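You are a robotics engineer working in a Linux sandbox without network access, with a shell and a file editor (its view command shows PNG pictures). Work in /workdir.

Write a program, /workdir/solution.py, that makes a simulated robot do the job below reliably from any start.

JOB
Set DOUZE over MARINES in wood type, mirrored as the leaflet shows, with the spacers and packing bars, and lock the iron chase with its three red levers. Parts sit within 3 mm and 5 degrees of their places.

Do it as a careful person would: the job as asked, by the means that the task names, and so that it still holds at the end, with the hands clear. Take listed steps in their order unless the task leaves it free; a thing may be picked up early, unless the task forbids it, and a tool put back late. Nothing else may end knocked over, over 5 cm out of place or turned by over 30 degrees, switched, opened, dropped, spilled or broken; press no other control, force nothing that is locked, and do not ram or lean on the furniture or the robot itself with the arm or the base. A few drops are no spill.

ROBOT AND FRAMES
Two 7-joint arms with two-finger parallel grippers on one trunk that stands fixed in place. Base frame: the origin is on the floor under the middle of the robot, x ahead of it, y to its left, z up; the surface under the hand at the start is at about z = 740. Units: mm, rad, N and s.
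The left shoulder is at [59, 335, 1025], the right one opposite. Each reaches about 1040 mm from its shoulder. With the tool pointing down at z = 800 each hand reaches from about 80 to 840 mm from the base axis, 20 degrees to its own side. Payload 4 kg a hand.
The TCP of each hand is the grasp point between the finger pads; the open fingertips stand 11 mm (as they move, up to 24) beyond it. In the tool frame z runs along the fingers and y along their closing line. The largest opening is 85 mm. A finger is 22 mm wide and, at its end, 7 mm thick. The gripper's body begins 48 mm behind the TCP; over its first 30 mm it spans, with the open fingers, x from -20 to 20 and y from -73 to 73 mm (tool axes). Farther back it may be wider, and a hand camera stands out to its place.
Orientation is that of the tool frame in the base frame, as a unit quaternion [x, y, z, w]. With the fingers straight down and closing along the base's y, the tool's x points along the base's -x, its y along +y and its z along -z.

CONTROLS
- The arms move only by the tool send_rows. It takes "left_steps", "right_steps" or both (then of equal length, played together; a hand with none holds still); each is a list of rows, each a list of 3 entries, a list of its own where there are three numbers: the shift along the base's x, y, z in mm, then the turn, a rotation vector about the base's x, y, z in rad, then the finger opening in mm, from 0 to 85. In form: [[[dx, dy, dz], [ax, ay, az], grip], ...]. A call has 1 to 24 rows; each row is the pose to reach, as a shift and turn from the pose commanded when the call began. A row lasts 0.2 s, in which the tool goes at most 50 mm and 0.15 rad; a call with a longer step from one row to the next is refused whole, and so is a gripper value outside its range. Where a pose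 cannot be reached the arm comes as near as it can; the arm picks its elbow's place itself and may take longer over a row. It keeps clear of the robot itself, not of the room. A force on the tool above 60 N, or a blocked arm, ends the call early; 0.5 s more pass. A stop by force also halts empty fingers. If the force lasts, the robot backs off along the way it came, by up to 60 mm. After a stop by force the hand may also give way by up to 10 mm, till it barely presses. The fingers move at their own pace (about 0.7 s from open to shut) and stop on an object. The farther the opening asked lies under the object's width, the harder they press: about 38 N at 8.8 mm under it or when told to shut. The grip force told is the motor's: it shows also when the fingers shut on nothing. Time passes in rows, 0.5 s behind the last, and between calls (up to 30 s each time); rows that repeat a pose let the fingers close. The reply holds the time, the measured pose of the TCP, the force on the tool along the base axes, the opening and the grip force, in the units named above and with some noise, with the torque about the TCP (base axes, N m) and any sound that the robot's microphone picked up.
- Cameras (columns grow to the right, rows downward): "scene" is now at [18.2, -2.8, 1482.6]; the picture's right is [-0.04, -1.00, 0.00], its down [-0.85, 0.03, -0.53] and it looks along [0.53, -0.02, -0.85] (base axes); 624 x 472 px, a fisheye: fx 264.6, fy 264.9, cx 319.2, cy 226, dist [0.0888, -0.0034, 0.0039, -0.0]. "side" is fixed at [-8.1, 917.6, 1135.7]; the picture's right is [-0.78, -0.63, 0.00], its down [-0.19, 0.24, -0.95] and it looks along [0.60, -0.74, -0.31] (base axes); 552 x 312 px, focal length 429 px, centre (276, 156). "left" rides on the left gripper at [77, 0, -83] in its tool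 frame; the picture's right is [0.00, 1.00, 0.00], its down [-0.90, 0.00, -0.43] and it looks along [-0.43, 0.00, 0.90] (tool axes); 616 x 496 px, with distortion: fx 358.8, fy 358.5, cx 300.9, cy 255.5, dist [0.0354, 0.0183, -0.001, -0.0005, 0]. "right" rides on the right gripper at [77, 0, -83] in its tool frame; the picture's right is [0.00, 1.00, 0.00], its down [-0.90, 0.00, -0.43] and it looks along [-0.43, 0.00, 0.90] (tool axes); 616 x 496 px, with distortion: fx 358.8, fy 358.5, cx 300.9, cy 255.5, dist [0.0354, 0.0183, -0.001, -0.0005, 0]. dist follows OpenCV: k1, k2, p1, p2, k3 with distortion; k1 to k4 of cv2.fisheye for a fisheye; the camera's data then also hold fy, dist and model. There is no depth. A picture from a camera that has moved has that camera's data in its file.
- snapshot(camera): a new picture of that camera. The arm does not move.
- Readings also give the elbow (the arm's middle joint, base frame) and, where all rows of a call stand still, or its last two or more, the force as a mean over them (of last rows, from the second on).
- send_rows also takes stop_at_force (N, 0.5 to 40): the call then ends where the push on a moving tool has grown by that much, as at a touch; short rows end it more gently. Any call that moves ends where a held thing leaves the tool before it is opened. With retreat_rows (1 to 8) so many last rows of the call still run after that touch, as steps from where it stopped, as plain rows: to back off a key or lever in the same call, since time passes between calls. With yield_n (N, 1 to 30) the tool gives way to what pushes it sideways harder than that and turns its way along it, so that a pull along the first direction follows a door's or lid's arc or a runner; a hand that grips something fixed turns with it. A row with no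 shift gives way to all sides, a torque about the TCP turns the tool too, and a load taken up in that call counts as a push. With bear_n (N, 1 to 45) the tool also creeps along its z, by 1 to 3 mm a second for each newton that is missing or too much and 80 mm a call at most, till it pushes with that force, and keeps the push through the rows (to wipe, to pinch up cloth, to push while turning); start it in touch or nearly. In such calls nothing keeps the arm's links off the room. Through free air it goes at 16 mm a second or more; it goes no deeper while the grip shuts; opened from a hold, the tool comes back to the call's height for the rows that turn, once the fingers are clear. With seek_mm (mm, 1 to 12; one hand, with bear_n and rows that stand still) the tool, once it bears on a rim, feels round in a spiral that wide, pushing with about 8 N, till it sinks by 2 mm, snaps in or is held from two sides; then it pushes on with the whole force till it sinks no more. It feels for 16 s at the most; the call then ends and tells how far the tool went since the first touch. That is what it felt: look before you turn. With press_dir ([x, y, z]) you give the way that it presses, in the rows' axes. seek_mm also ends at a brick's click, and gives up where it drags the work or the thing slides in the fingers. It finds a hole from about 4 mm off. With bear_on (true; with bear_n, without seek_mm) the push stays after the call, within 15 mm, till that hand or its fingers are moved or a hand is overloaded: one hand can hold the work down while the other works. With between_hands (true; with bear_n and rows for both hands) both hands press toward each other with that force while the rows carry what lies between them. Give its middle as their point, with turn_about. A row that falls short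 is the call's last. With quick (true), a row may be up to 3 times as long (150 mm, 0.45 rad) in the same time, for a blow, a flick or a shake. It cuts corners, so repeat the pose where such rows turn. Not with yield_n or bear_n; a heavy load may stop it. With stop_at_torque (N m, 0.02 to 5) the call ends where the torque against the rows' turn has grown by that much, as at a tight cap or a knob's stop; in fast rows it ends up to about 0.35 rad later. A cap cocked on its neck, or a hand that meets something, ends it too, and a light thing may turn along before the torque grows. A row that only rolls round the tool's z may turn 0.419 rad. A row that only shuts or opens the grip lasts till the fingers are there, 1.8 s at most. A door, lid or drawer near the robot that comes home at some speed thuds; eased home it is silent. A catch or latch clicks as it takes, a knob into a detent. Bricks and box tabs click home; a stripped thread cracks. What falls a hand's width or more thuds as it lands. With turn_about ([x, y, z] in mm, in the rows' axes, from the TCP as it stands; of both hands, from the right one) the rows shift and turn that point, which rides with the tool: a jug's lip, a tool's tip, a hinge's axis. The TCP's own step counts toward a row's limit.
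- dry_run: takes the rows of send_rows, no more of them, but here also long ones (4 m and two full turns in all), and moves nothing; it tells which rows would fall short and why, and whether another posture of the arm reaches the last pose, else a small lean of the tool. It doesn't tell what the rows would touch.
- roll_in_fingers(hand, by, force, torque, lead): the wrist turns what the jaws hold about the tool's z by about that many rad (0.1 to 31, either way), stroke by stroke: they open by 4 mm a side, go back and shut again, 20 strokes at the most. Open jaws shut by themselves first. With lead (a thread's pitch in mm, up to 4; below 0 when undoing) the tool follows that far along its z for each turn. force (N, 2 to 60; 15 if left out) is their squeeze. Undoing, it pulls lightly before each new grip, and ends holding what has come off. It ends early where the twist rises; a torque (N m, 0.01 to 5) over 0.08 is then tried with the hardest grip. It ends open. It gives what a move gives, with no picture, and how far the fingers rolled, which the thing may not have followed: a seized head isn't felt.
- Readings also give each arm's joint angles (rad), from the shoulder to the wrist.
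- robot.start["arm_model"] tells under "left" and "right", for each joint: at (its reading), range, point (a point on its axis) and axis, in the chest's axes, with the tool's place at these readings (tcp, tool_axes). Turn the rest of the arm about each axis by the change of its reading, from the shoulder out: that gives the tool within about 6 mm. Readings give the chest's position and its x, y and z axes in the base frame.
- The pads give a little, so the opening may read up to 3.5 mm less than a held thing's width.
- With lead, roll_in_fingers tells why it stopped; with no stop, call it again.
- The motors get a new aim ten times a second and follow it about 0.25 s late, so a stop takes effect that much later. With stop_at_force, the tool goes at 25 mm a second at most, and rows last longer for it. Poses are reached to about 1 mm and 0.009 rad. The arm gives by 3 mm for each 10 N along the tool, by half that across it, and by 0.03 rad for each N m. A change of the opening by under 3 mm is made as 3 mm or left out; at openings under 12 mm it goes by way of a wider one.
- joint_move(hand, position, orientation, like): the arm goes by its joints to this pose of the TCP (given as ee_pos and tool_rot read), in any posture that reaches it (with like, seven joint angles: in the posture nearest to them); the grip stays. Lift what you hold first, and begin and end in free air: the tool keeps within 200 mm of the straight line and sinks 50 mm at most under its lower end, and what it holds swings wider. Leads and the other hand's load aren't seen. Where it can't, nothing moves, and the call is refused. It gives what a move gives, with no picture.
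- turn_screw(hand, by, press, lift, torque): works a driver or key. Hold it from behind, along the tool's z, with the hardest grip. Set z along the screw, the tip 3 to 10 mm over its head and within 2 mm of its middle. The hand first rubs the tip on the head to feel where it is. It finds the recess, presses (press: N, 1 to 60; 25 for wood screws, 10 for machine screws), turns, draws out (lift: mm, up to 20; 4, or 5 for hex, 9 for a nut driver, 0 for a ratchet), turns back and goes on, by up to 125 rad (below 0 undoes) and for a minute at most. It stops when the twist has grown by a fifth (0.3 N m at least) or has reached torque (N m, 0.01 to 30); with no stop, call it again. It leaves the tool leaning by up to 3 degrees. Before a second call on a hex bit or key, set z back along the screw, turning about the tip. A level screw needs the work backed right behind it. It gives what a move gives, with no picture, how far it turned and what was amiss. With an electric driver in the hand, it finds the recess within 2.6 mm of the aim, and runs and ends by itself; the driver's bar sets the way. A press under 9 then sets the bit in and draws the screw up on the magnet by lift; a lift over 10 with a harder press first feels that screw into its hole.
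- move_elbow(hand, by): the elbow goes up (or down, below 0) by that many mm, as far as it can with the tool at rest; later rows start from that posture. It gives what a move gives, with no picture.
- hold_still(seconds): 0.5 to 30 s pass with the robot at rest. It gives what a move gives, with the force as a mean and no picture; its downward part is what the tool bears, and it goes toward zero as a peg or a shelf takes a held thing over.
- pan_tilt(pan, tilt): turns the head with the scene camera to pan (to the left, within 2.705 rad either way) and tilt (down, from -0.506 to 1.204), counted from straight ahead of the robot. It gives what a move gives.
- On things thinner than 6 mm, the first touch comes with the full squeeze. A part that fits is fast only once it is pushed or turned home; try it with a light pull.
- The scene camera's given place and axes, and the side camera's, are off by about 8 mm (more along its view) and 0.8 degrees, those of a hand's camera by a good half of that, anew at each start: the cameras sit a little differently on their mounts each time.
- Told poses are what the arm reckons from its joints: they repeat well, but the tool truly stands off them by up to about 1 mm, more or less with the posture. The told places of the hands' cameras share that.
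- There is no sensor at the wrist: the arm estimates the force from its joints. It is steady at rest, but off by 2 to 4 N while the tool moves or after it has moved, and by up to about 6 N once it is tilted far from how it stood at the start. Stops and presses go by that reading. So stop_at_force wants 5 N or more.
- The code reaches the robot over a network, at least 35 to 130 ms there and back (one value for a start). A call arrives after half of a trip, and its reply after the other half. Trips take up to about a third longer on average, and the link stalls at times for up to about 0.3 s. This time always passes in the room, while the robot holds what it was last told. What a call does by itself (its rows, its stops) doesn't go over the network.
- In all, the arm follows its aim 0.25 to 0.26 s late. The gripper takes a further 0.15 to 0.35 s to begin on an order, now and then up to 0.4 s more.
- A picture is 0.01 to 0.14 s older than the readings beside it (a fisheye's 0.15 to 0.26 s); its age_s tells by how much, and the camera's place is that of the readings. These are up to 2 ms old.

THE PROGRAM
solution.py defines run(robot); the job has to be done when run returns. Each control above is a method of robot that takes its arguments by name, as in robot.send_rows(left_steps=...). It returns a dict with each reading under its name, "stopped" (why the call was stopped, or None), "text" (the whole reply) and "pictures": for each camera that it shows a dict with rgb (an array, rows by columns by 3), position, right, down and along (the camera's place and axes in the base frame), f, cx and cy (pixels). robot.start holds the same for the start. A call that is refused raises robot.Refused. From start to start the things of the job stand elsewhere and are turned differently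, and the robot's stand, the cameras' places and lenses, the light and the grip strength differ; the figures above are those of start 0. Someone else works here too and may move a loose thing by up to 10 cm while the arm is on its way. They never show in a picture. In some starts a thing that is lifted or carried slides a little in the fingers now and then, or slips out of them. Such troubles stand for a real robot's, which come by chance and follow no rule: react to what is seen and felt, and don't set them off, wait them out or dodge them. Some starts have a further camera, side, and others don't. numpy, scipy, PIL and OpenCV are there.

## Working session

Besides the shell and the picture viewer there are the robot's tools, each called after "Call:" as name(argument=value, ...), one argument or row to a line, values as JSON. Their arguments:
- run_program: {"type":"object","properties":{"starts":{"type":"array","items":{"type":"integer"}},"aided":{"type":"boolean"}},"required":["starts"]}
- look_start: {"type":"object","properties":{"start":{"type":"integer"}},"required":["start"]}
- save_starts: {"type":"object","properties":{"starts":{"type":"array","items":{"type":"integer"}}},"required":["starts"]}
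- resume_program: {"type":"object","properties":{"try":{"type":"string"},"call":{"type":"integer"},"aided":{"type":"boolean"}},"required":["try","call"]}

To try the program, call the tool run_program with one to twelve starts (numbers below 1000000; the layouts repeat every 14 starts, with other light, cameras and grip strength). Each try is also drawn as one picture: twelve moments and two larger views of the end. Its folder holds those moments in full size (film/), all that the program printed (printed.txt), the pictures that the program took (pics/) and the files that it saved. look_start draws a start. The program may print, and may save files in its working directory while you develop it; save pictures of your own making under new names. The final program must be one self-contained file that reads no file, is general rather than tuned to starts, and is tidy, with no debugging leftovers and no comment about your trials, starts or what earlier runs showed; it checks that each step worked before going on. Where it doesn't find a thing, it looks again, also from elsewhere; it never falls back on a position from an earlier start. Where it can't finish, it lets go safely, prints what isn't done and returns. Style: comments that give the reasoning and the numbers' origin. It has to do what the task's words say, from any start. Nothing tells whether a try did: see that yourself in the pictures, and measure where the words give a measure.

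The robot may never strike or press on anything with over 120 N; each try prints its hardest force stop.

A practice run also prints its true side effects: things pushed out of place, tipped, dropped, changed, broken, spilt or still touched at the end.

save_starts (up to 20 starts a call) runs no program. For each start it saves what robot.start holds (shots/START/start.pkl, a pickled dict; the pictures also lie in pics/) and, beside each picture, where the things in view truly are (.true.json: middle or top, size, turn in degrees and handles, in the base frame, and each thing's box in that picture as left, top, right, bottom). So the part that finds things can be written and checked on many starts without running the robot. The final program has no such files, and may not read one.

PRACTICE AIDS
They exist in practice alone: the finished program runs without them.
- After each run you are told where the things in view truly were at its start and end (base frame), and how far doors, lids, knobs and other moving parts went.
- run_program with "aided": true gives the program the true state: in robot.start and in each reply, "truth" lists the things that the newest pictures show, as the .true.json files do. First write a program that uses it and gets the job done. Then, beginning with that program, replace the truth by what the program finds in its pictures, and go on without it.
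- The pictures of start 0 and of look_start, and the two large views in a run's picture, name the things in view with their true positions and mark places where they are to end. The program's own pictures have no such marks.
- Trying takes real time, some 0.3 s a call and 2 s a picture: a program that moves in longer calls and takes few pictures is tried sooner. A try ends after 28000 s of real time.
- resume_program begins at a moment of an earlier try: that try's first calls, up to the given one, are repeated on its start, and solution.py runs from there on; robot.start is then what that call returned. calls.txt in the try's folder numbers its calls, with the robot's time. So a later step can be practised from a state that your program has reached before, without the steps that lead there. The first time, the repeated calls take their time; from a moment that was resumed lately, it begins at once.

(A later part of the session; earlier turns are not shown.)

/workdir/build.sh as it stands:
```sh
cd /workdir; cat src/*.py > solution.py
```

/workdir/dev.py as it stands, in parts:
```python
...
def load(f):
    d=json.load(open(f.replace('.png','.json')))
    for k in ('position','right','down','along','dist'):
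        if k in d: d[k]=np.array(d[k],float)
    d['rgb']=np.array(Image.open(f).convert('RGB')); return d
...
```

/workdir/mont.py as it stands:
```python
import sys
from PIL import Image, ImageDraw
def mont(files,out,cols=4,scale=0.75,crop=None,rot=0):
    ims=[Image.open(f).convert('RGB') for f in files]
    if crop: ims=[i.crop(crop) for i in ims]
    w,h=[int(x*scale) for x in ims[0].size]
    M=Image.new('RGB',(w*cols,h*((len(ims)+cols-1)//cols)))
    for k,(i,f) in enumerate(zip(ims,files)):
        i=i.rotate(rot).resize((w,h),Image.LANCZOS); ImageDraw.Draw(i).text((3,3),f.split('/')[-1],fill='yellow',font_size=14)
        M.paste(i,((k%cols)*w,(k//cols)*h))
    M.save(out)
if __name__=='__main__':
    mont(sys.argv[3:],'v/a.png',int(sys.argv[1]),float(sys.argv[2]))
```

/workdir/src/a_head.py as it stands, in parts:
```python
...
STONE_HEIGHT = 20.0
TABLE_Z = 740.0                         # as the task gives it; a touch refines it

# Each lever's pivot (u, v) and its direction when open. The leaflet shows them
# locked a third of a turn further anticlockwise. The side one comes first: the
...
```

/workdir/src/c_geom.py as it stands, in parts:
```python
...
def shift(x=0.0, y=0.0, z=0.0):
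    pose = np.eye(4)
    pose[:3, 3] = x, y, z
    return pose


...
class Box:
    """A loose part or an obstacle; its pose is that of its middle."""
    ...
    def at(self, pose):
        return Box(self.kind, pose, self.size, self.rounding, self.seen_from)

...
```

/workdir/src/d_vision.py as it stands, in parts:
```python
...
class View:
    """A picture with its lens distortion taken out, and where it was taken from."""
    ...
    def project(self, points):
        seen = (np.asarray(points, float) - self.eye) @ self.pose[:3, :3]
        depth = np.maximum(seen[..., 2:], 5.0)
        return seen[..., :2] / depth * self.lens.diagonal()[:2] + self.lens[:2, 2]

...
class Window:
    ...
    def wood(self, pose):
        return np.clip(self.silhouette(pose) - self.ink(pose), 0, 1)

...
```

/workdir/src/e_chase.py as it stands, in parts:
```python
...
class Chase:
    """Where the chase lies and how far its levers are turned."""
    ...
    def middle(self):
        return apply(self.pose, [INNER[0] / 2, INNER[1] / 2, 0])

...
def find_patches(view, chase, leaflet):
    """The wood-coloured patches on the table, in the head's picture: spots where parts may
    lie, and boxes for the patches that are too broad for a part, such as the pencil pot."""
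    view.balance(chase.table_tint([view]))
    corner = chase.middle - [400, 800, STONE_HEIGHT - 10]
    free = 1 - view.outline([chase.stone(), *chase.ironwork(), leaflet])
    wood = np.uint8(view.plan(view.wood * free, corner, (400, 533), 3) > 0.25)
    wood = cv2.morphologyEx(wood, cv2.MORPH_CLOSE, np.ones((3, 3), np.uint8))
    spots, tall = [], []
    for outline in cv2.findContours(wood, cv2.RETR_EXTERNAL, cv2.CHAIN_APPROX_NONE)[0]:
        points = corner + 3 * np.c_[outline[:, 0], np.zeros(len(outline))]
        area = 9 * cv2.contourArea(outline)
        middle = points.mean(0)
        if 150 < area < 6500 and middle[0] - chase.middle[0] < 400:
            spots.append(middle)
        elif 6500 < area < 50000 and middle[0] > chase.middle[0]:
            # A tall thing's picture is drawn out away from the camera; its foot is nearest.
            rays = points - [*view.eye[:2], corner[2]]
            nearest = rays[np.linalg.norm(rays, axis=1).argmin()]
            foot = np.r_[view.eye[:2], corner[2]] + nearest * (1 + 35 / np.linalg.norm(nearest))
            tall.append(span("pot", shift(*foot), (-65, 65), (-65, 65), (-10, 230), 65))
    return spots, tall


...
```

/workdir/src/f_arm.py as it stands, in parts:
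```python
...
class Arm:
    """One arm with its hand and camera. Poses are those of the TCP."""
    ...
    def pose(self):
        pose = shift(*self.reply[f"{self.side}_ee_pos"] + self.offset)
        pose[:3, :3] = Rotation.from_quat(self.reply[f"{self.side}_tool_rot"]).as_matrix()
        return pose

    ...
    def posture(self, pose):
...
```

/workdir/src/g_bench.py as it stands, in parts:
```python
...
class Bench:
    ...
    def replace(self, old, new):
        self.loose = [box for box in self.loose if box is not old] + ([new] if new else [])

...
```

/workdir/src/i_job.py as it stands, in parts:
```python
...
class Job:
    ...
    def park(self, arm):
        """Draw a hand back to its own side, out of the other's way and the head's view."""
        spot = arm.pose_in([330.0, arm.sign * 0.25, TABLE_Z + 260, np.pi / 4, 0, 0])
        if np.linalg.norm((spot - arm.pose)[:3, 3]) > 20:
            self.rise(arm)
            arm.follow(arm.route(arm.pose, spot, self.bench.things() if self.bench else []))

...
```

View /workdir/v/a.png

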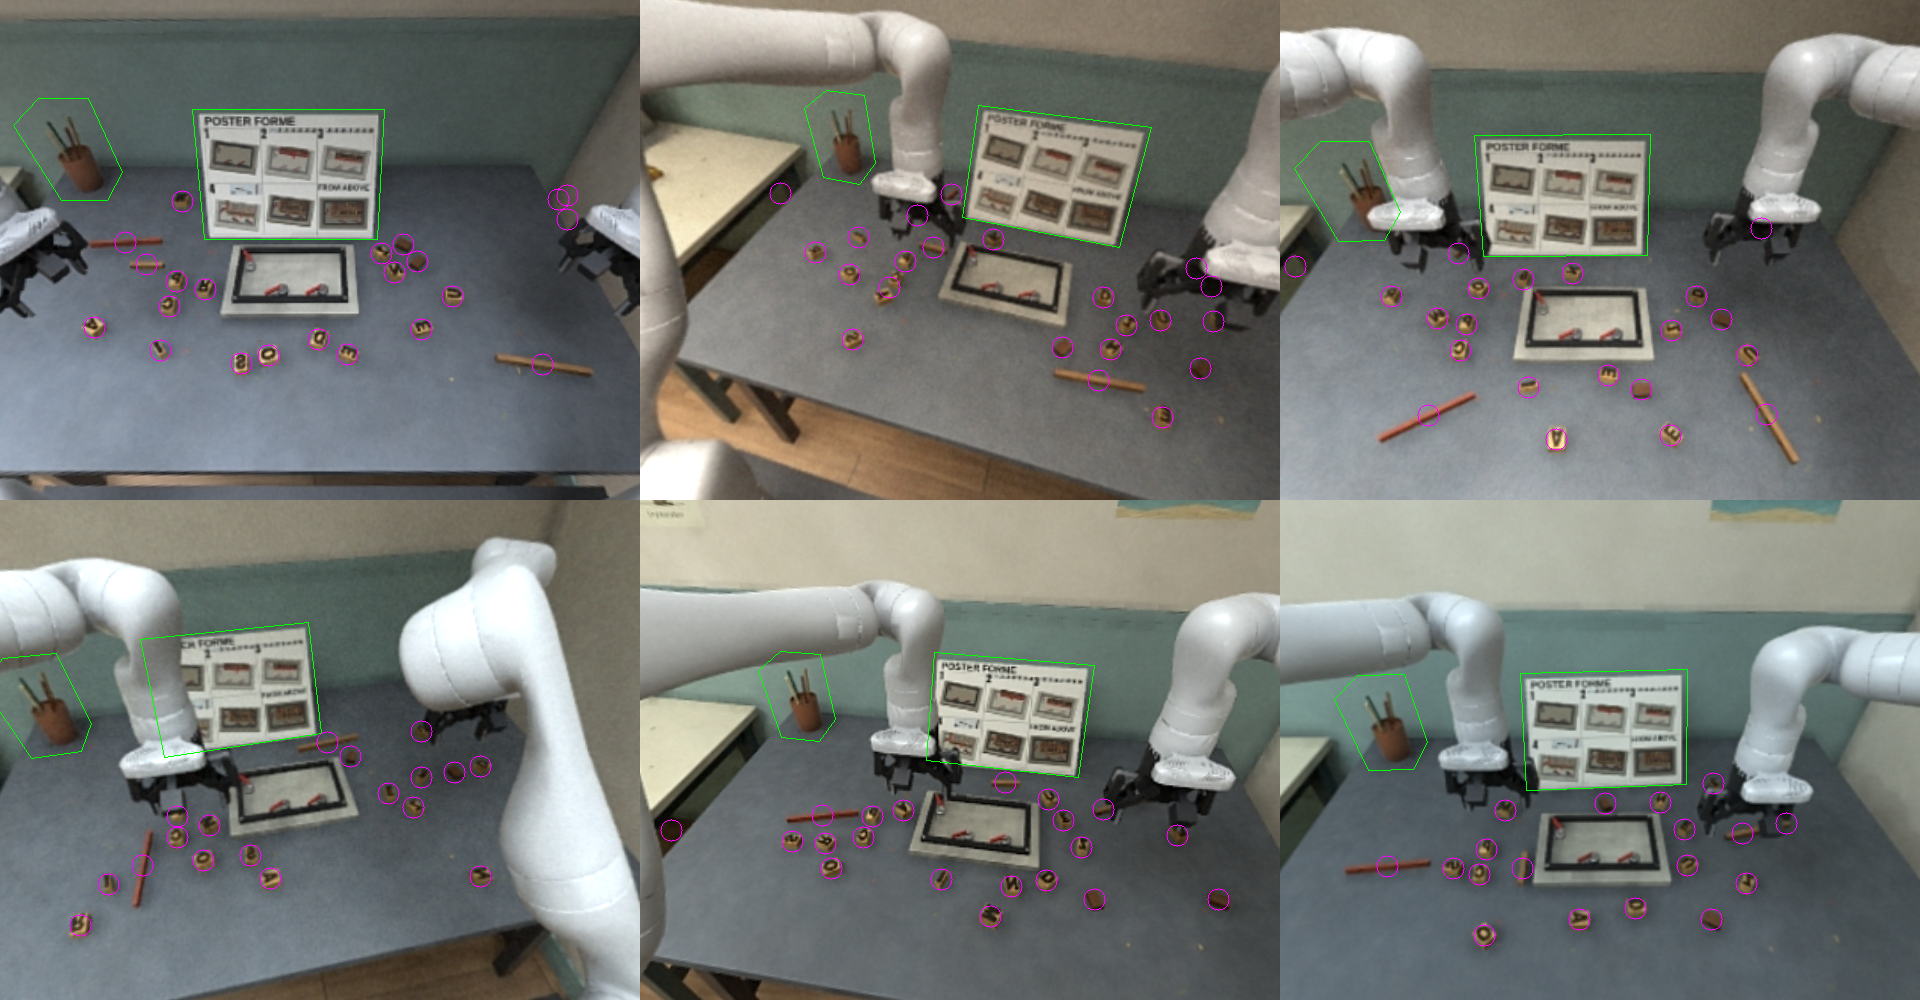

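```bash
cd /workdir && python3 - <<'E'
p='src/e_chase.py'; s=open(p).read()
s=s.replace("if 150 < area < 6500 and middle[0] - chase.middle[0] < 400:","if 150 < area < 6500 and np.hypot(*(middle - chase.middle)[:2] / WORK_AREA) < 1:")
open(p,'w').write(s)
p='src/a_head.py'; s=open(p).read()
s=s.replace("# Each lever's pivot","WORK_AREA = (480.0, 660.0)              # half axes of the table's room round the chase\n\n# Each lever's pivot",1).replace("refines it\n\nWORK","refines it\nWORK")
open(p,'w').write(s)
p='src/i_job.py'; s=open(p).read()
s=s.replace("TABLE_Z + 260, np.pi / 4","TABLE_Z + 320, np.pi / 4")
open(p,'w').write(s)
E
sh build.sh
```

```text
(no output)
```

Call:
run_program(
  starts=[1,2,3,8,9,13],
)

```text
start 1: the program ran to its end; ended at 220 s after 113 calls; force stops 0; side effects: none; picture: runs/007_start1/film.png
truly, at the start (base frame, mm): blank spacer middle [532.0, -81.0, 748.0], turned -124.0 degrees; letter d block middle [699.0, -164.0, 752.0], turned 81.0 degrees; letter o block middle [594.0, 455.0, 752.0], turned -9.0 degrees; letter u block middle [668.0, -291.0, 752.0], turned -78.0 degrees; letter z block middle [633.0, -217.0, 752.0], turned -124.0 degrees; letter e block middle [698.0, -416.0, 752.0], turned 105.0 degrees; blank spacer middle [564.0, -364.0, 748.0], turned -130.0 degrees; letter m block middle [823.0, 136.0, 752.0], turned -134.0 degrees; letter a block middle [550.0, 346.0, 752.0], turned -135.0 degrees; letter r block middle [638.0, 579.0, 752.0], turned -121.0 degrees; letter i block middle [725.0, 495.0, 752.0], turned -16.0 degrees; letter n block middle [557.0, -182.0, 752.0], turned 57.0 degrees; letter e block middle [434.0, -278.0, 752.0], turned -98.0 degrees; letter s block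 middle [422.0, 362.0, 752.0], turned 48.0 degrees; thin spacing strip middle [931.0, 324.0, 748.0], turned 162.0 degrees; short packing bar middle [745.0, 287.0, 748.0], turned 86.0 degrees
truly, at the end (base frame, mm): blank spacer middle [532.0, -81.0, 748.0], turned -124.0 degrees; letter d block middle [699.0, -164.0, 752.0], turned 81.0 degrees; letter o block middle [594.0, 455.0, 752.0], turned -9.0 degrees; letter u block middle [668.0, -291.0, 752.0], turned -78.0 degrees; letter z block middle [633.0, -217.0, 752.0], turned -124.0 degrees; letter e block middle [698.0, -416.0, 752.0], turned 105.0 degrees; blank spacer middle [564.0, -364.0, 748.0], turned -130.0 degrees; letter m block middle [823.0, 136.0, 752.0], turned -134.0 degrees; letter a block middle [550.0, 346.0, 752.0], turned -135.0 degrees; letter r block middle [638.0, 579.0, 752.0], turned -121.0 degrees; letter i block middle [725.0, 495.0, 752.0], turned -16.0 degrees; letter n block middle [557.0, -182.0, 752.0], turned 57.0 degrees; letter e block middle [434.0, -278.0, 752.0], turned -98.0 degrees; letter s block middle [422.0, 362.0, 752.0], turned 48.0 degrees; thin spacing strip middle [931.0, 324.0, 748.0], turned 162.0 degrees; short packing bar middle [745.0, 287.0, 748.0], turned 86.0 degrees
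fixtures [763.56 -35.11] 0.65 [1036.32   29.98  849.33] 0.7
left 7 [-4.47  2.21 -0.36] [-3.5  -0.12  7.54] [753.68 -44.89 759.29] 89.67 0.26
right 7 [-1.54  1.35  0.45] [-3.98 -1.69 -4.42] [756.2  -43.46 759.96] 90.51 0.37
18 [('leaflet', array([1026.34,   20.14,  848.62])), ('pot', array([1041.9 ,  683.87,  859.29]))]
A 551.2 346.3 45 @200 | C 611.3 337.9 -86 @213 | D 698.9 -163.2 -99 @230 | E 435.9 -280.0 82 @273 | E 700.0 -418.3 -74 @253 | I 726.7 494.4 164 @262 | M 824.9 135.9 46 @270 | N 558.8 -182.8 -121 @270 | O 594.4 455.2 -9 @289 | P 682.7 337.5 90 @250 | R 639.0 579.3 59 @289 | S 422.2 361.6 -132 @269 | U 667.9 -292.4 103 @197 | Z 636.1 -217.3 59 @303 | long bar 476.7 -159.3 95 @265 | short bar 746.4 285.7 176 @270 | spacer 533.0 -81.4 -123 @286 | spacer 564.3 -365.6 -130 @202

start 2: the program crashed; ended at 3 s after 1 calls; force stops 0; side effects: none; picture: runs/007_start2/film.png
truly, at the start (base frame, mm): blank spacer middle [348.0, -206.0, 748.0], turned -101.0 degrees; letter d block middle [489.0, -200.0, 752.0], turned -43.0 degrees; letter o block middle [749.0, 313.0, 752.0], turned -96.0 degrees; letter u block middle [750.0, -245.0, 752.0], turned -109.0 degrees; letter z block middle [647.0, -391.0, 752.0], turned -143.0 degrees; letter e block middle [632.0, -297.0, 752.0], turned 31.0 degrees; blank spacer middle [576.0, -438.0, 748.0], turned 42.0 degrees; letter m block middle [648.0, 330.0, 752.0], turned -53.0 degrees; letter a block middle [410.0, 105.0, 752.0], turned -104.0 degrees; letter r block middle [474.0, 191.0, 752.0], turned -89.0 degrees; letter i block middle [495.0, -59.0, 752.0], turned 28.0 degrees; letter n block middle [483.0, -401.0, 752.0], turned -32.0 degrees; letter e block middle [913.0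, -270.0, 752.0], turned -77.0 degrees; letter s block middle [574.0, 398.0, 752.0], turned 119.0 degrees; thin spacing strip middle [774.0, 390.0, 748.0], turned 177.0 degrees; short packing bar middle [422.0, 19.0, 748.0], turned -9.0 degrees
truly, at the end (base frame, mm): blank spacer middle [348.0, -206.0, 748.0], turned -101.0 degrees; letter d block middle [489.0, -200.0, 752.0], turned -43.0 degrees; letter o block middle [749.0, 313.0, 752.0], turned -96.0 degrees; letter u block middle [750.0, -245.0, 752.0], turned -109.0 degrees; letter z block middle [647.0, -391.0, 752.0], turned -143.0 degrees; letter e block middle [632.0, -297.0, 752.0], turned 31.0 degrees; blank spacer middle [576.0, -438.0, 748.0], turned 42.0 degrees; letter m block middle [648.0, 330.0, 752.0], turned -53.0 degrees; letter a block middle [410.0, 105.0, 752.0], turned -104.0 degrees; letter r block middle [474.0, 191.0, 752.0], turned -89.0 degrees; letter i block middle [495.0, -59.0, 752.0], turned 28.0 degrees; letter n block middle [483.0, -401.0, 752.0], turned -32.0 degrees; letter e block middle [913.0, -270.0, 752.0], turned -77.0 degrees; letter s block middle [574.0, 398.0, 752.0], turned 119.0 degrees; thin spacing strip middle [774.0, 390.0, 748.0], turned 177.0 degrees; short packing bar middle [422.0, 19.0, 748.0], turned -9.0 degrees
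Traceback (most recent call last):
  File "solution.py", line 1187, in run
    spots = job.get_bearings()
  File "solution.py", line 1117, in get_bearings
    spots = self.find_fixtures()
  File "solution.py", line 1062, in find_fixtures
    self.park(arm)
    ~~~~~~~~~^^^^^
  File "solution.py", line 1013, in park
    arm.follow(arm.route(arm.pose, spot, self.bench.things() if self.bench else []))
               ~~~~~~~~~^^^^^^^^^^^^^^^^^^^^^^^^^^^^^^^^^^^^^^^^^^^^^^^^^^^^^^^^^^^
  File "solution.py", line 899, in route
    raise Setback("no clear way for the hand")
<run_path>.Setback: no clear way for the hand

During handling of the above exception, another exception occurred:

Traceback (most recent call last):
  File "solution.py", line 1196, in run
    pickle.dump(dict(log=LOG, chase=job.bench.chase.pose, tall=[vars(b) for b in job.bench.tall], loose=[vars(b) for b in job.bench.loose],
                                    ^^^^^^^^^^^^^^^
AttributeError: 'NoneType' object has no attribute 'chase'

start 3: the program crashed; ended at 72 s after 46 calls; force stops 0; side effects: none; picture: runs/007_start3/film.png
truly, at the start (base frame, mm): blank spacer middle [386.0, -337.0, 748.0], turned 153.0 degrees; letter d block middle [407.0, -59.0, 752.0], turned 62.0 degrees; letter o block middle [326.0, 250.0, 752.0], turned -149.0 degrees; letter u block middle [591.0, -377.0, 752.0], turned 62.0 degrees; letter z block middle [456.0, -390.0, 752.0], turned 136.0 degrees; letter e block middle [563.0, -306.0, 752.0], turned -128.0 degrees; blank spacer middle [317.0, -432.0, 748.0], turned -121.0 degrees; letter m block middle [671.0, 197.0, 752.0], turned 97.0 degrees; letter a block middle [755.0, -13.0, 752.0], turned 174.0 degrees; letter r block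 middle [675.0, 285.0, 752.0], turned 61.0 degrees; letter i block middle [418.0, 18.0, 752.0], turned -61.0 degrees; letter n block middle [366.0, -198.0, 752.0], turned -144.0 degrees; letter e block middle [632.0, -438.0, 752.0], turned 48.0 degrees; letter s block middle [408.0, 455.0, 752.0], turned -148.0 degrees; thin spacing strip middle [554.0, 376.0, 748.0], turned 23.0 degrees; short packing bar middle [753.0, 235.0, 748.0], turned 59.0 degrees
truly, at the end (base frame, mm): blank spacer middle [386.0, -337.0, 748.0], turned 153.0 degrees; letter d block middle [407.0, -59.0, 752.0], turned 62.0 degrees; letter o block middle [326.0, 250.0, 752.0], turned -149.0 degrees; letter u block middle [591.0, -377.0, 752.0], turned 62.0 degrees; letter z block middle [456.0, -390.0, 752.0], turned 136.0 degrees; letter e block middle [563.0, -306.0, 752.0], turned -128.0 degrees; blank spacer middle [317.0, -432.0, 748.0], turned -121.0 degrees; letter m block middle [671.0, 197.0, 752.0], turned 97.0 degrees; letter a block middle [755.0, -13.0, 752.0], turned 174.0 degrees; letter r block middle [675.0, 285.0, 752.0], turned 61.0 degrees; letter i block middle [418.0, 18.0, 752.0], turned -61.0 degrees; letter n block middle [366.0, -198.0, 752.0], turned -144.0 degrees; letter e block middle [632.0, -438.0, 752.0], turned 48.0 degrees; letter s block middle [408.0, 455.0, 752.0], turned -148.0 degrees; thin spacing strip middle [554.0, 376.0, 748.0], turned 23.0 degrees; short packing bar middle [753.0, 235.0, 748.0], turned 59.0 degrees
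fixtures [ 661.33 -139.11] 0.67 [936.01 -72.59 849.33] 0.7
left 7 [ 0.2   1.69 -0.9 ] [ 1.53 -2.35  2.22] [ 652.67 -143.83  759.55] 89.78 0.38
setback too few views of the chase
setback too few views of the chase
setback too few views of the chase
Traceback (most recent call last):
  File "solution.py", line 1161, in retried
    return step(*arguments)
  File "solution.py", line 1089, in gauge
    raise Setback("too few views of the chase")
<run_path>.Setback: too few views of the chase

During handling of the above exception, another exception occurred:

Traceback (most recent call last):
  File "solution.py", line 1187, in run
    spots = job.get_bearings()
  File "solution.py", line 1118, in get_bearings
    poses = [retried(self.gauge, arm) for arm in self.arms]
             ~~~~~~~^^^^^^^^^^^^^^^^^
  File "solution.py", line 1165, in retried
    raise Stuck(str(why))
<run_path>.Stuck: too few views of the chase

start 8: the program crashed; ended at 3 s after 1 calls; force stops 0; side effects: none; picture: runs/007_start8/film.png
truly, at the start (base frame, mm): blank spacer middle [787.0, -266.0, 748.0], turned -116.0 degrees; letter d block middle [679.0, -596.0, 752.0], turned 124.0 degrees; letter o block middle [538.0, 128.0, 752.0], turned 17.0 degrees; letter u block middle [847.0, -494.0, 752.0], turned 94.0 degrees; letter z block middle [582.0, -368.0, 752.0], turned 111.0 degrees; letter e block middle [639.0, -324.0, 752.0], turned 81.0 degrees; blank spacer middle [674.0, -517.0, 748.0], turned 101.0 degrees; letter m block middle [631.0, 117.0, 752.0], turned -155.0 degrees; letter a block middle [466.0, -7.0, 752.0], turned -174.0 degrees; letter r block middle [443.0, 357.0, 752.0], turned 94.0 degrees; letter i block middle [523.0, 320.0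, 752.0], turned 104.0 degrees; letter n block middle [385.0, -435.0, 752.0], turned -178.0 degrees; letter e block middle [676.0, -427.0, 752.0], turned -137.0 degrees; letter s block middle [529.0, 28.0, 752.0], turned -90.0 degrees; thin spacing strip middle [552.0, 255.0, 748.0], turned -3.0 degrees; short packing bar middle [761.0, 215.0, 748.0], turned 23.0 degrees
truly, at the end (base frame, mm): blank spacer middle [787.0, -266.0, 748.0], turned -116.0 degrees; letter d block middle [679.0, -596.0, 752.0], turned 124.0 degrees; letter o block middle [538.0, 128.0, 752.0], turned 17.0 degrees; letter u block middle [847.0, -494.0, 752.0], turned 94.0 degrees; letter z block middle [582.0, -368.0, 752.0], turned 111.0 degrees; letter e block middle [639.0, -324.0, 752.0], turned 81.0 degrees; blank spacer middle [674.0, -517.0, 748.0], turned 101.0 degrees; letter m block middle [631.0, 117.0, 752.0], turned -155.0 degrees; letter a block middle [466.0, -7.0, 752.0], turned -174.0 degrees; letter r block middle [443.0, 357.0, 752.0], turned 94.0 degrees; letter i block middle [523.0, 320.0, 752.0], turned 104.0 degrees; letter n block middle [385.0, -435.0, 752.0], turned -178.0 degrees; letter e block middle [676.0, -427.0, 752.0], turned -137.0 degrees; letter s block middle [529.0, 28.0, 752.0], turned -90.0 degrees; thin spacing strip middle [552.0, 255.0, 748.0], turned -3.0 degrees; short packing bar middle [761.0, 215.0, 748.0], turned 23.0 degrees
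Traceback (most recent call last):
  File "solution.py", line 1187, in run
    spots = job.get_bearings()
  File "solution.py", line 1117, in get_bearings
    spots = self.find_fixtures()
  File "solution.py", line 1062, in find_fixtures
    self.park(arm)
    ~~~~~~~~~^^^^^
  File "solution.py", line 1013, in park
    arm.follow(arm.route(arm.pose, spot, self.bench.things() if self.bench else []))
               ~~~~~~~~~^^^^^^^^^^^^^^^^^^^^^^^^^^^^^^^^^^^^^^^^^^^^^^^^^^^^^^^^^^^
  File "solution.py", line 899, in route
    raise Setback("no clear way for the hand")
<run_path>.Setback: no clear way for the hand

During handling of the above exception, another exception occurred:

Traceback (most recent call last):
  File "solution.py", line 1196, in run
    pickle.dump(dict(log=LOG, chase=job.bench.chase.pose, tall=[vars(b) for b in job.bench.tall], loose=[vars(b) for b in job.bench.loose],
                                    ^^^^^^^^^^^^^^^
AttributeError: 'NoneType' object has no attribute 'chase'

start 9: the program ran to its end; ended at 241 s after 114 calls; force stops 0; side effects: none; picture: runs/007_start9/film.png
truly, at the start (base frame, mm): blank spacer middle [569.0, -453.0, 748.0], turned 162.0 degrees; letter d block middle [560.0, -99.0, 752.0], turned 48.0 degrees; letter o block middle [515.0, 381.0, 752.0], turned 38.0 degrees; letter u block middle [811.0, -107.0, 752.0], turned -64.0 degrees; letter z block middle [663.0, -181.0, 752.0], turned -100.0 degrees; letter e block middle [740.0, -416.0, 752.0], turned -70.0 degrees; blank spacer middle [529.0, -196.0, 748.0], turned -69.0 degrees; letter m block middle [459.0, 16.0, 752.0], turned 161.0 degrees; letter a block middle [711.0, 267.0, 752.0], turned 140.0 degrees; letter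 r block middle [580.0, 422.0, 752.0], turned 166.0 degrees; letter i block middle [526.0, 131.0, 752.0], turned 72.0 degrees; letter n block middle [533.0, -22.0, 752.0], turned 98.0 degrees; letter e block middle [741.0, -142.0, 752.0], turned 109.0 degrees; letter s block middle [572.0, 504.0, 752.0], turned -180.0 degrees; thin spacing strip middle [661.0, 465.0, 748.0], turned 107.0 degrees; short packing bar middle [855.0, 12.0, 748.0], turned 98.0 degrees
truly, at the end (base frame, mm): blank spacer middle [569.0, -453.0, 748.0], turned 162.0 degrees; letter d block middle [560.0, -99.0, 752.0], turned 48.0 degrees; letter o block middle [515.0, 381.0, 752.0], turned 38.0 degrees; letter u block middle [811.0, -107.0, 752.0], turned -64.0 degrees; letter z block middle [663.0, -181.0, 752.0], turned -100.0 degrees; letter e block middle [740.0, -416.0, 752.0], turned -70.0 degrees; blank spacer middle [529.0, -196.0, 748.0], turned -69.0 degrees; letter m block middle [459.0, 16.0, 752.0], turned 161.0 degrees; letter a block middle [711.0, 267.0, 752.0], turned 140.0 degrees; letter r block middle [580.0, 422.0, 752.0], turned 166.0 degrees; letter i block middle [526.0, 131.0, 752.0], turned 72.0 degrees; letter n block middle [533.0, -22.0, 752.0], turned 98.0 degrees; letter e block middle [741.0, -142.0, 752.0], turned 109.0 degrees; letter s block middle [572.0, 504.0, 752.0], turned -180.0 degrees; thin spacing strip middle [661.0, 465.0, 748.0], turned 107.0 degrees; short packing bar middle [855.0, 12.0, 748.0], turned 98.0 degrees
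fixtures [758.22 -52.  ] 0.66 [1048.86   21.37  849.33] 0.67
left 7 [-6.39 -0.16  1.71] [-1.87  8.55 -6.88] [756.03 -42.06 759.58] 90.62 0.36
right 7 [-1.28  0.92 -6.72] [  2.35   9.37 -13.95] [755.18 -43.46 759.48] 90.34 0.4
19 [('leaflet', array([1045.45,   30.61,  848.91])), ('pot', array([1033.64,  673.24,  859.58]))]
A 712.7 268.6 -39 @199 | C 610.4 339.6 -85 @204 | D 561.6 -96.6 -130 @225 | E 741.9 -416.7 111 @292 | E 742.4 -142.3 -70 @275 | I 527.7 132.4 73 @198 | M 460.0 16.3 -17 @262 | N 535.5 -20.6 -82 @281 | O 517.0 382.0 38 @261 | P 681.0 340.2 90 @197 | R 582.4 423.8 -13 @276 | S 573.5 506.7 1 @290 | U 812.9 -105.8 116 @283 | Z 664.5 -182.0 -100 @292 | short bar 856.9 12.6 -172 @280 | spacer 570.7 -453.2 163 @281 | spacer 530.7 -195.8 110 @207 | strip 660.6 467.9 108 @326

start 13: the program ran to its end; ended at 201 s after 111 calls; force stops 0; side effects: none; picture: runs/007_start13/film.png
truly, at the start (base frame, mm): blank spacer middle [684.0, -236.0, 748.0], turned -136.0 degrees; letter d block middle [444.0, -3.0, 752.0], turned -164.0 degrees; letter o block middle [583.0, 502.0, 752.0], turned -156.0 degrees; letter u block middle [594.0, -451.0, 752.0], turned 46.0 degrees; letter z block middle [572.0, -317.0, 752.0], turned -38.0 degrees; letter e block middle [789.0, 55.0, 752.0], turned -135.0 degrees; blank spacer middle [528.0, -224.0, 748.0], turned -69.0 degrees; letter m block middle [479.0, 56.0, 752.0], turned 28.0 degrees; letter a block middle [772.0, 205.0, 752.0], turned -7.0 degrees; letter r block middle [536.0, 386.0, 752.0], turned 134.0 degrees; letter i block middle [801.0, 301.0, 752.0], turned -165.0 degrees; letter n block middle [518.0, -141.0, 752.0], turned -149.0 degrees; letter e block middle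 [710.0, -362.0, 752.0], turned -107.0 degrees; letter s block middle [632.0, 404.0, 752.0], turned 120.0 degrees; thin spacing strip middle [771.0, 385.0, 748.0], turned -179.0 degrees; short packing bar middle [695.0, 254.0, 748.0], turned -129.0 degrees
truly, at the end (base frame, mm): blank spacer middle [684.0, -236.0, 748.0], turned -136.0 degrees; letter d block middle [444.0, -3.0, 752.0], turned -164.0 degrees; letter o block middle [583.0, 502.0, 752.0], turned -156.0 degrees; letter u block middle [594.0, -451.0, 752.0], turned 46.0 degrees; letter z block middle [572.0, -317.0, 752.0], turned -38.0 degrees; letter e block middle [789.0, 55.0, 752.0], turned -135.0 degrees; blank spacer middle [528.0, -224.0, 748.0], turned -69.0 degrees; letter m block middle [479.0, 56.0, 752.0], turned 28.0 degrees; letter a block middle [772.0, 205.0, 752.0], turned -7.0 degrees; letter r block middle [536.0, 386.0, 752.0], turned 134.0 degrees; letter i block middle [801.0, 301.0, 752.0], turned -165.0 degrees; letter n block middle [518.0, -141.0, 752.0], turned -149.0 degrees; letter e block middle [710.0, -362.0, 752.0], turned -107.0 degrees; letter s block middle [632.0, 404.0, 752.0], turned 120.0 degrees; thin spacing strip middle [771.0, 385.0, 748.0], turned -179.0 degrees; short packing bar middle [695.0, 254.0, 748.0], turned -129.0 degrees
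fixtures [723.56 -90.22] 0.64 [1004.05   48.9   849.33] 0.68
left 7 [-5.75  0.22 -4.22] [-2.45  5.62  2.9 ] [705.12 -92.25 759.51] 90.27 0.41
right 7 [ 6.97  1.66 -3.52] [ 1.74  2.97 18.27] [702.85 -94.25 757.92] 89.38 0.28
19 [('leaflet', array([988.09,  48.33, 848.84])), ('pot', array([977.31, 641.6 , 859.51])), ('pot', array([ 866.61, -741.75,  859.51]))]
A 773.3 205.8 174 @271 | C 560.3 289.2 -85 @269 | D 445.6 -2.8 17 @271 | E 790.3 56.9 46 @273 | E 710.4 -361.9 73 @257 | I 802.1 303.9 12 @292 | M 481.1 58.1 -151 @282 | N 519.2 -140.0 -150 @202 | O 582.3 503.7 25 @270 | P 630.8 289.4 89 @266 | R 536.6 386.7 -45 @297 | S 632.5 406.3 -58 @283 | U 595.3 -450.0 -134 @203 | Z 573.4 -316.4 -39 @287 | long bar 790.7 -315.0 74 @347 | short bar 694.9 255.0 141 @278 | spacer 530.8 -222.3 110 @270 | spacer 687.5 -236.1 -134 @329 | wood 786.7 -265.2 90 @440
```

```bash
cd /workdir && export OMP_NUM_THREADS=1 && cat > rp.py <<'E'
"""replay helpers"""
import glob,os
from t_find import *
def mk(d): return Box(**d)
class Run:
    def __init__(s,path):
        s.path=path; s.start=int(path.rstrip('/').split('start')[-1]); s.d=pickle.load(open(path+'/log.pkl','rb'))
        s.files=[f for f in sorted(glob.glob(path+'/pics/*.png'),key=lambda f:int(os.path.basename(f).split('_')[0])) if ('left' in f or 'right' in f) and '/000_' not in f]
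        s.log=s.d['log']; s.chase=Chase(s.d['chase']); s.tall=[mk(b) for b in s.d.get('tall',[])]; s.loose=[mk(b) for b in s.d['loose']]
    def view(s,i):
        e=s.log[i]; P=load(s.files[i]); m,t,o=s.d['arms'][e['side']]; P['position']=P['position']+o
        return View(P,t,m,shift(*(o-e['offset']))@e['pose'],e['gap'])
    def truth(s): return [t.at(shift(z=s.chase.pose[2,3]-760)@t.pose) for t in truth(s.start%14)]
E
python3 - <<'E'
from rp import *
r=Run('runs/007_start3'); print([(b.kind,b.centre) for b in r.tall], [os.path.basename(f) for f in r.files])
for s in range(14):
    d=pickle.load(open(f'shots/{s}/start.pkl','rb'))
    class R: start=d
    print(s,[(np.degrees(a.posture(a.pose)[3]).round(),round(d[a.side+'_joint angles'][6],2)) for a in (Arm(R,'left'),Arm(R,'right'))],end='; ')
E
python3 mont.py 3 0.8 runs/007_start3/pics/00*_scene.png runs/007_start13/pics/00[1-9]_scene.png
```

```text
[('leaflet', array([936.01, -72.59, 849.33])), ('pot', array([970.1 , 574.13, 860.  ]))] ['009_left.png', '011_left.png', '014_left.png', '016_left.png', '019_left.png', '021_left.png', '023_left.png']
0 [(np.float64(15.0), 2.61), (np.float64(14.0), 2.49)]; 1 [(np.float64(15.0), 2.51), (np.float64(21.0), 2.56)]; 2 [(np.float64(25.0), 2.47), (np.float64(-3.0), 2.46)]; 3 [(np.float64(42.0), 2.36), (np.float64(-1.0), 2.5)]; 4 [(np.float64(28.0), 2.48), (np.float64(0.0), -2.74)]; 5 [(np.float64(31.0), 2.48), (np.float64(10.0), 2.44)]; 6 [(np.float64(12.0), 2.74), (np.float64(10.0), 2.6)]; 7 [(np.float64(21.0), 2.54), (np.float64(13.0), 2.46)]; 8 [(np.float64(32.0), 2.43), (np.float64(-8.0), -2.46)]; 9 [(np.float64(20.0), 2.56), (np.float64(15.0), 2.51)]; 10 [(np.float64(21.0), 2.5), (np.float64(10.0), 2.52)]; 11 [(np.float64(30.0), 2.48), (np.float64(6.0), 2.38)]; 12 [(np.float64(28.0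), 2.5), (np.float64(-1.0), 2.62)]; 13 [(np.float64(31.0), 2.45), (np.float64(8.0), 2.47)]; 
```

View /workdir/v/a.png

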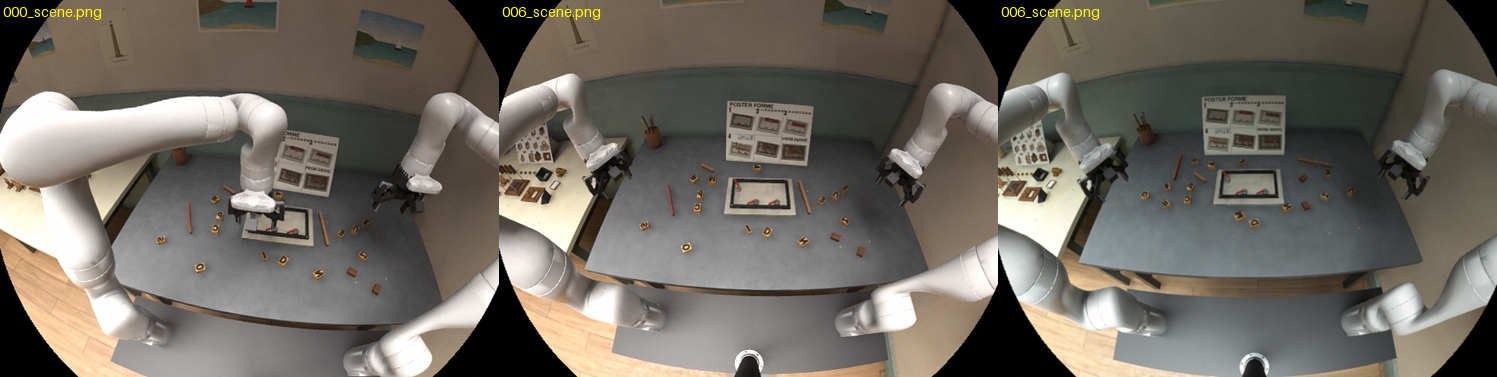

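```bash
cd /workdir && export OMP_NUM_THREADS=1 && python3 - <<'E'
from rp import *
for s in list(range(14))+[14,15,28,29]:
    d=pickle.load(open(f'shots/{s}/start.pkl','rb'))
    print(s,*[f"{np.array(d[h+'_joint angles'])} {np.round(d[h+'_elbow']).astype(int)} {np.round(d[h+'_ee_pos']).astype(int)}" for h in ('left','right')])
E
tail -5 runs/007_start3/calls.txt
```

```text
0 [-0.16  0.48 -0.66  1.51  0.3   1.25  2.61] [ 247  368 1400] [502 209 995] [-0.36  0.54 -0.97  1.51  0.45  1.33  2.49] [ 256 -413 1388] [ 496 -224 1006]
1 [-0.31  0.53 -0.93  1.44  0.42  1.38  2.51] [ 255  400 1391] [ 500  212 1025] [-0.28  0.27 -0.84  1.56  0.21  1.4   2.56] [ 162 -368 1431] [ 418 -192 1069]
2 [ 0.11  0.6  -0.57  1.28  0.32  1.35  2.47] [ 294  310 1374] [531 115 998] [ 2.02 -0.65  1.35  1.66  0.63  1.63  2.46] [ 178 -550 1363] [ 418 -348 1078]
3 [ 0.61  0.29 -0.16  1.54  0.05  1.31  2.36] [ 161  266 1428] [ 373   48 1039] [ 2.08 -0.59  1.43  1.59  0.59  1.63  2.5 ] [ 180 -525 1378] [ 429 -334 1092]
4 [ 0.09  0.35 -0.56  1.44  0.19  1.4   2.48] [ 202  323 1421] [ 442  127 1059] [ 0.52  0.63  0.93  1.38 -0.5   1.38 -2.74] [ 282 -211 1362] [ 568 -326  989]
5 [ 0.29  0.38 -0.39  1.3   0.14  1.5   2.48] [ 207  292 1417] [ 450   94 1085] [-0.57  0.58 -1.29  1.48  0.56  1.5   2.44] [ 246 -462 1379] [ 481 -254 1049]
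6 [-0.17  0.38 -0.56  1.48  0.2   1.34  2.74] [ 209  362 1417] [ 489  237 1038] [-0.39  0.55 -0.94  1.4   0.44  1.41  2.6 ] [ 255 -420 1387] [ 518 -253 1031]
7 [ 0.02  0.53 -0.58  1.34  0.29  1.35  2.54] [ 270  333 1389] [ 521  155 1014] [-0.45  0.56 -1.13  1.47  0.51  1.43  2.46] [ 253 -434 1384] [ 491 -232 1034]
8 [ 0.24  0.41 -0.46  1.41  0.18  1.36  2.43] [ 223  296 1411] [ 451   90 1036] [ 0.52  0.68  1.22  1.42 -0.64  1.48 -2.46] [ 299 -204 1347] [ 546 -396 1004]
9 [ 0.01  0.51 -0.57  1.33  0.28  1.38  2.56] [ 262  335 1394] [ 520  161 1027] [-0.32  0.52 -0.95  1.42  0.42  1.42  2.51] [ 253 -402 1392] [ 500 -213 1037]
10 [-0.04  0.55 -0.69  1.34  0.35  1.37  2.5 ] [ 277  346 1385] [ 520  157 1015] [-0.48  0.53 -1.02  1.61  0.47  1.27  2.52] [ 241 -433 1391] [ 482 -252  990]
11 [ 0.33  0.64 -0.42  0.93  0.25  1.62  2.48] [ 297  255 1364] [ 540   57 1070] [-0.73  0.66 -1.47  1.58  0.66  1.5   2.38] [ 241 -507 1361] [ 463 -285 1034]
12 [ 0.11  0.34 -0.54  1.4   0.17  1.46  2.5 ] [ 195  321 1423] [ 441  129 1079] [-0.65  0.68 -1.18  1.43  0.63  1.44  2.62] [ 263 -496 1355] [ 530 -335 1008]
13 [ 0.25  0.4  -0.43  1.44  0.17  1.34  2.45] [ 217  297 1414] [ 450   97 1034] [-0.66  0.57 -1.3   1.55  0.55  1.45  2.47] [ 229 -473 1383] [ 470 -273 1038]
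14 [-0.05  0.28 -0.63  1.45  0.16  1.46  2.56] [ 171  342 1430] [ 430  165 1089] [-0.63  0.67 -1.39  1.56  0.66  1.47  2.35] [ 261 -488 1359] [ 477 -261 1021]
15 [-0.2   0.53 -0.84  1.37  0.39  1.41  2.51] [ 261  379 1391] [ 509  191 1034] [-0.18  0.56 -0.83  1.42  0.41  1.34  2.48] [ 275 -376 1384] [ 512 -182 1004]
28 [-0.11  0.36 -0.43  1.51  0.15  1.31  2.8 ] [ 202  351 1420] [ 486  243 1030] [-0.41  0.47 -0.95  1.5   0.39  1.37  2.58] [ 227 -412 1402] [ 486 -244 1033]
29 [-0.21  0.56 -0.89  1.4   0.43  1.38  2.46] [ 273  384 1383] [ 511  186 1018] [-0.2   0.29 -0.81  1.49  0.21  1.45  2.53] [ 172 -360 1429] [ 424 -176 1082]
42 68.5 s send_rows
43 69.2 s send_rows
44 70.2 s send_rows
45 71.0 s send_rows
46 71.9 s send_rows
```

```bash
cd /workdir && export OMP_NUM_THREADS=1
cat > t_crop.py <<'E'
from rp import *
ims=[]
for p in ('runs/007_start1','runs/007_start9','runs/007_start13'):
    r=Run(p); T=r.truth(); row=[]
    for i in range(len(r.log)):
        if abs(r.log[i]['gap']-40)>3: continue
        v=r.view(i); t=min(T,key=lambda t:np.linalg.norm(v.project(t.centre)-[301,184]))
        if np.linalg.norm(v.project(t.centre)-[301,184])>20: continue
        c=np.int32(v.project(t.centre)); cut=np.s_[c[1]-55:c[1]+55,c[0]-55:c[0]+55]
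        g=v.glow[cut]; g=np.clip(g/np.percentile(g,99)*200+40,0,255)
        row.append(np.vstack([v.rgb[cut],np.dstack([g]*3),np.dstack([v.wood[cut]*255]*3)]))
    ims.append(np.hstack((row*2)[:15]))
im=np.vstack(ims).astype('u1'); Image.fromarray(cv2.resize(im,None,fx=1.2,fy=1.2)).save('v/a.png')
E
python3 t_crop.py
```

```text
(no output)
```

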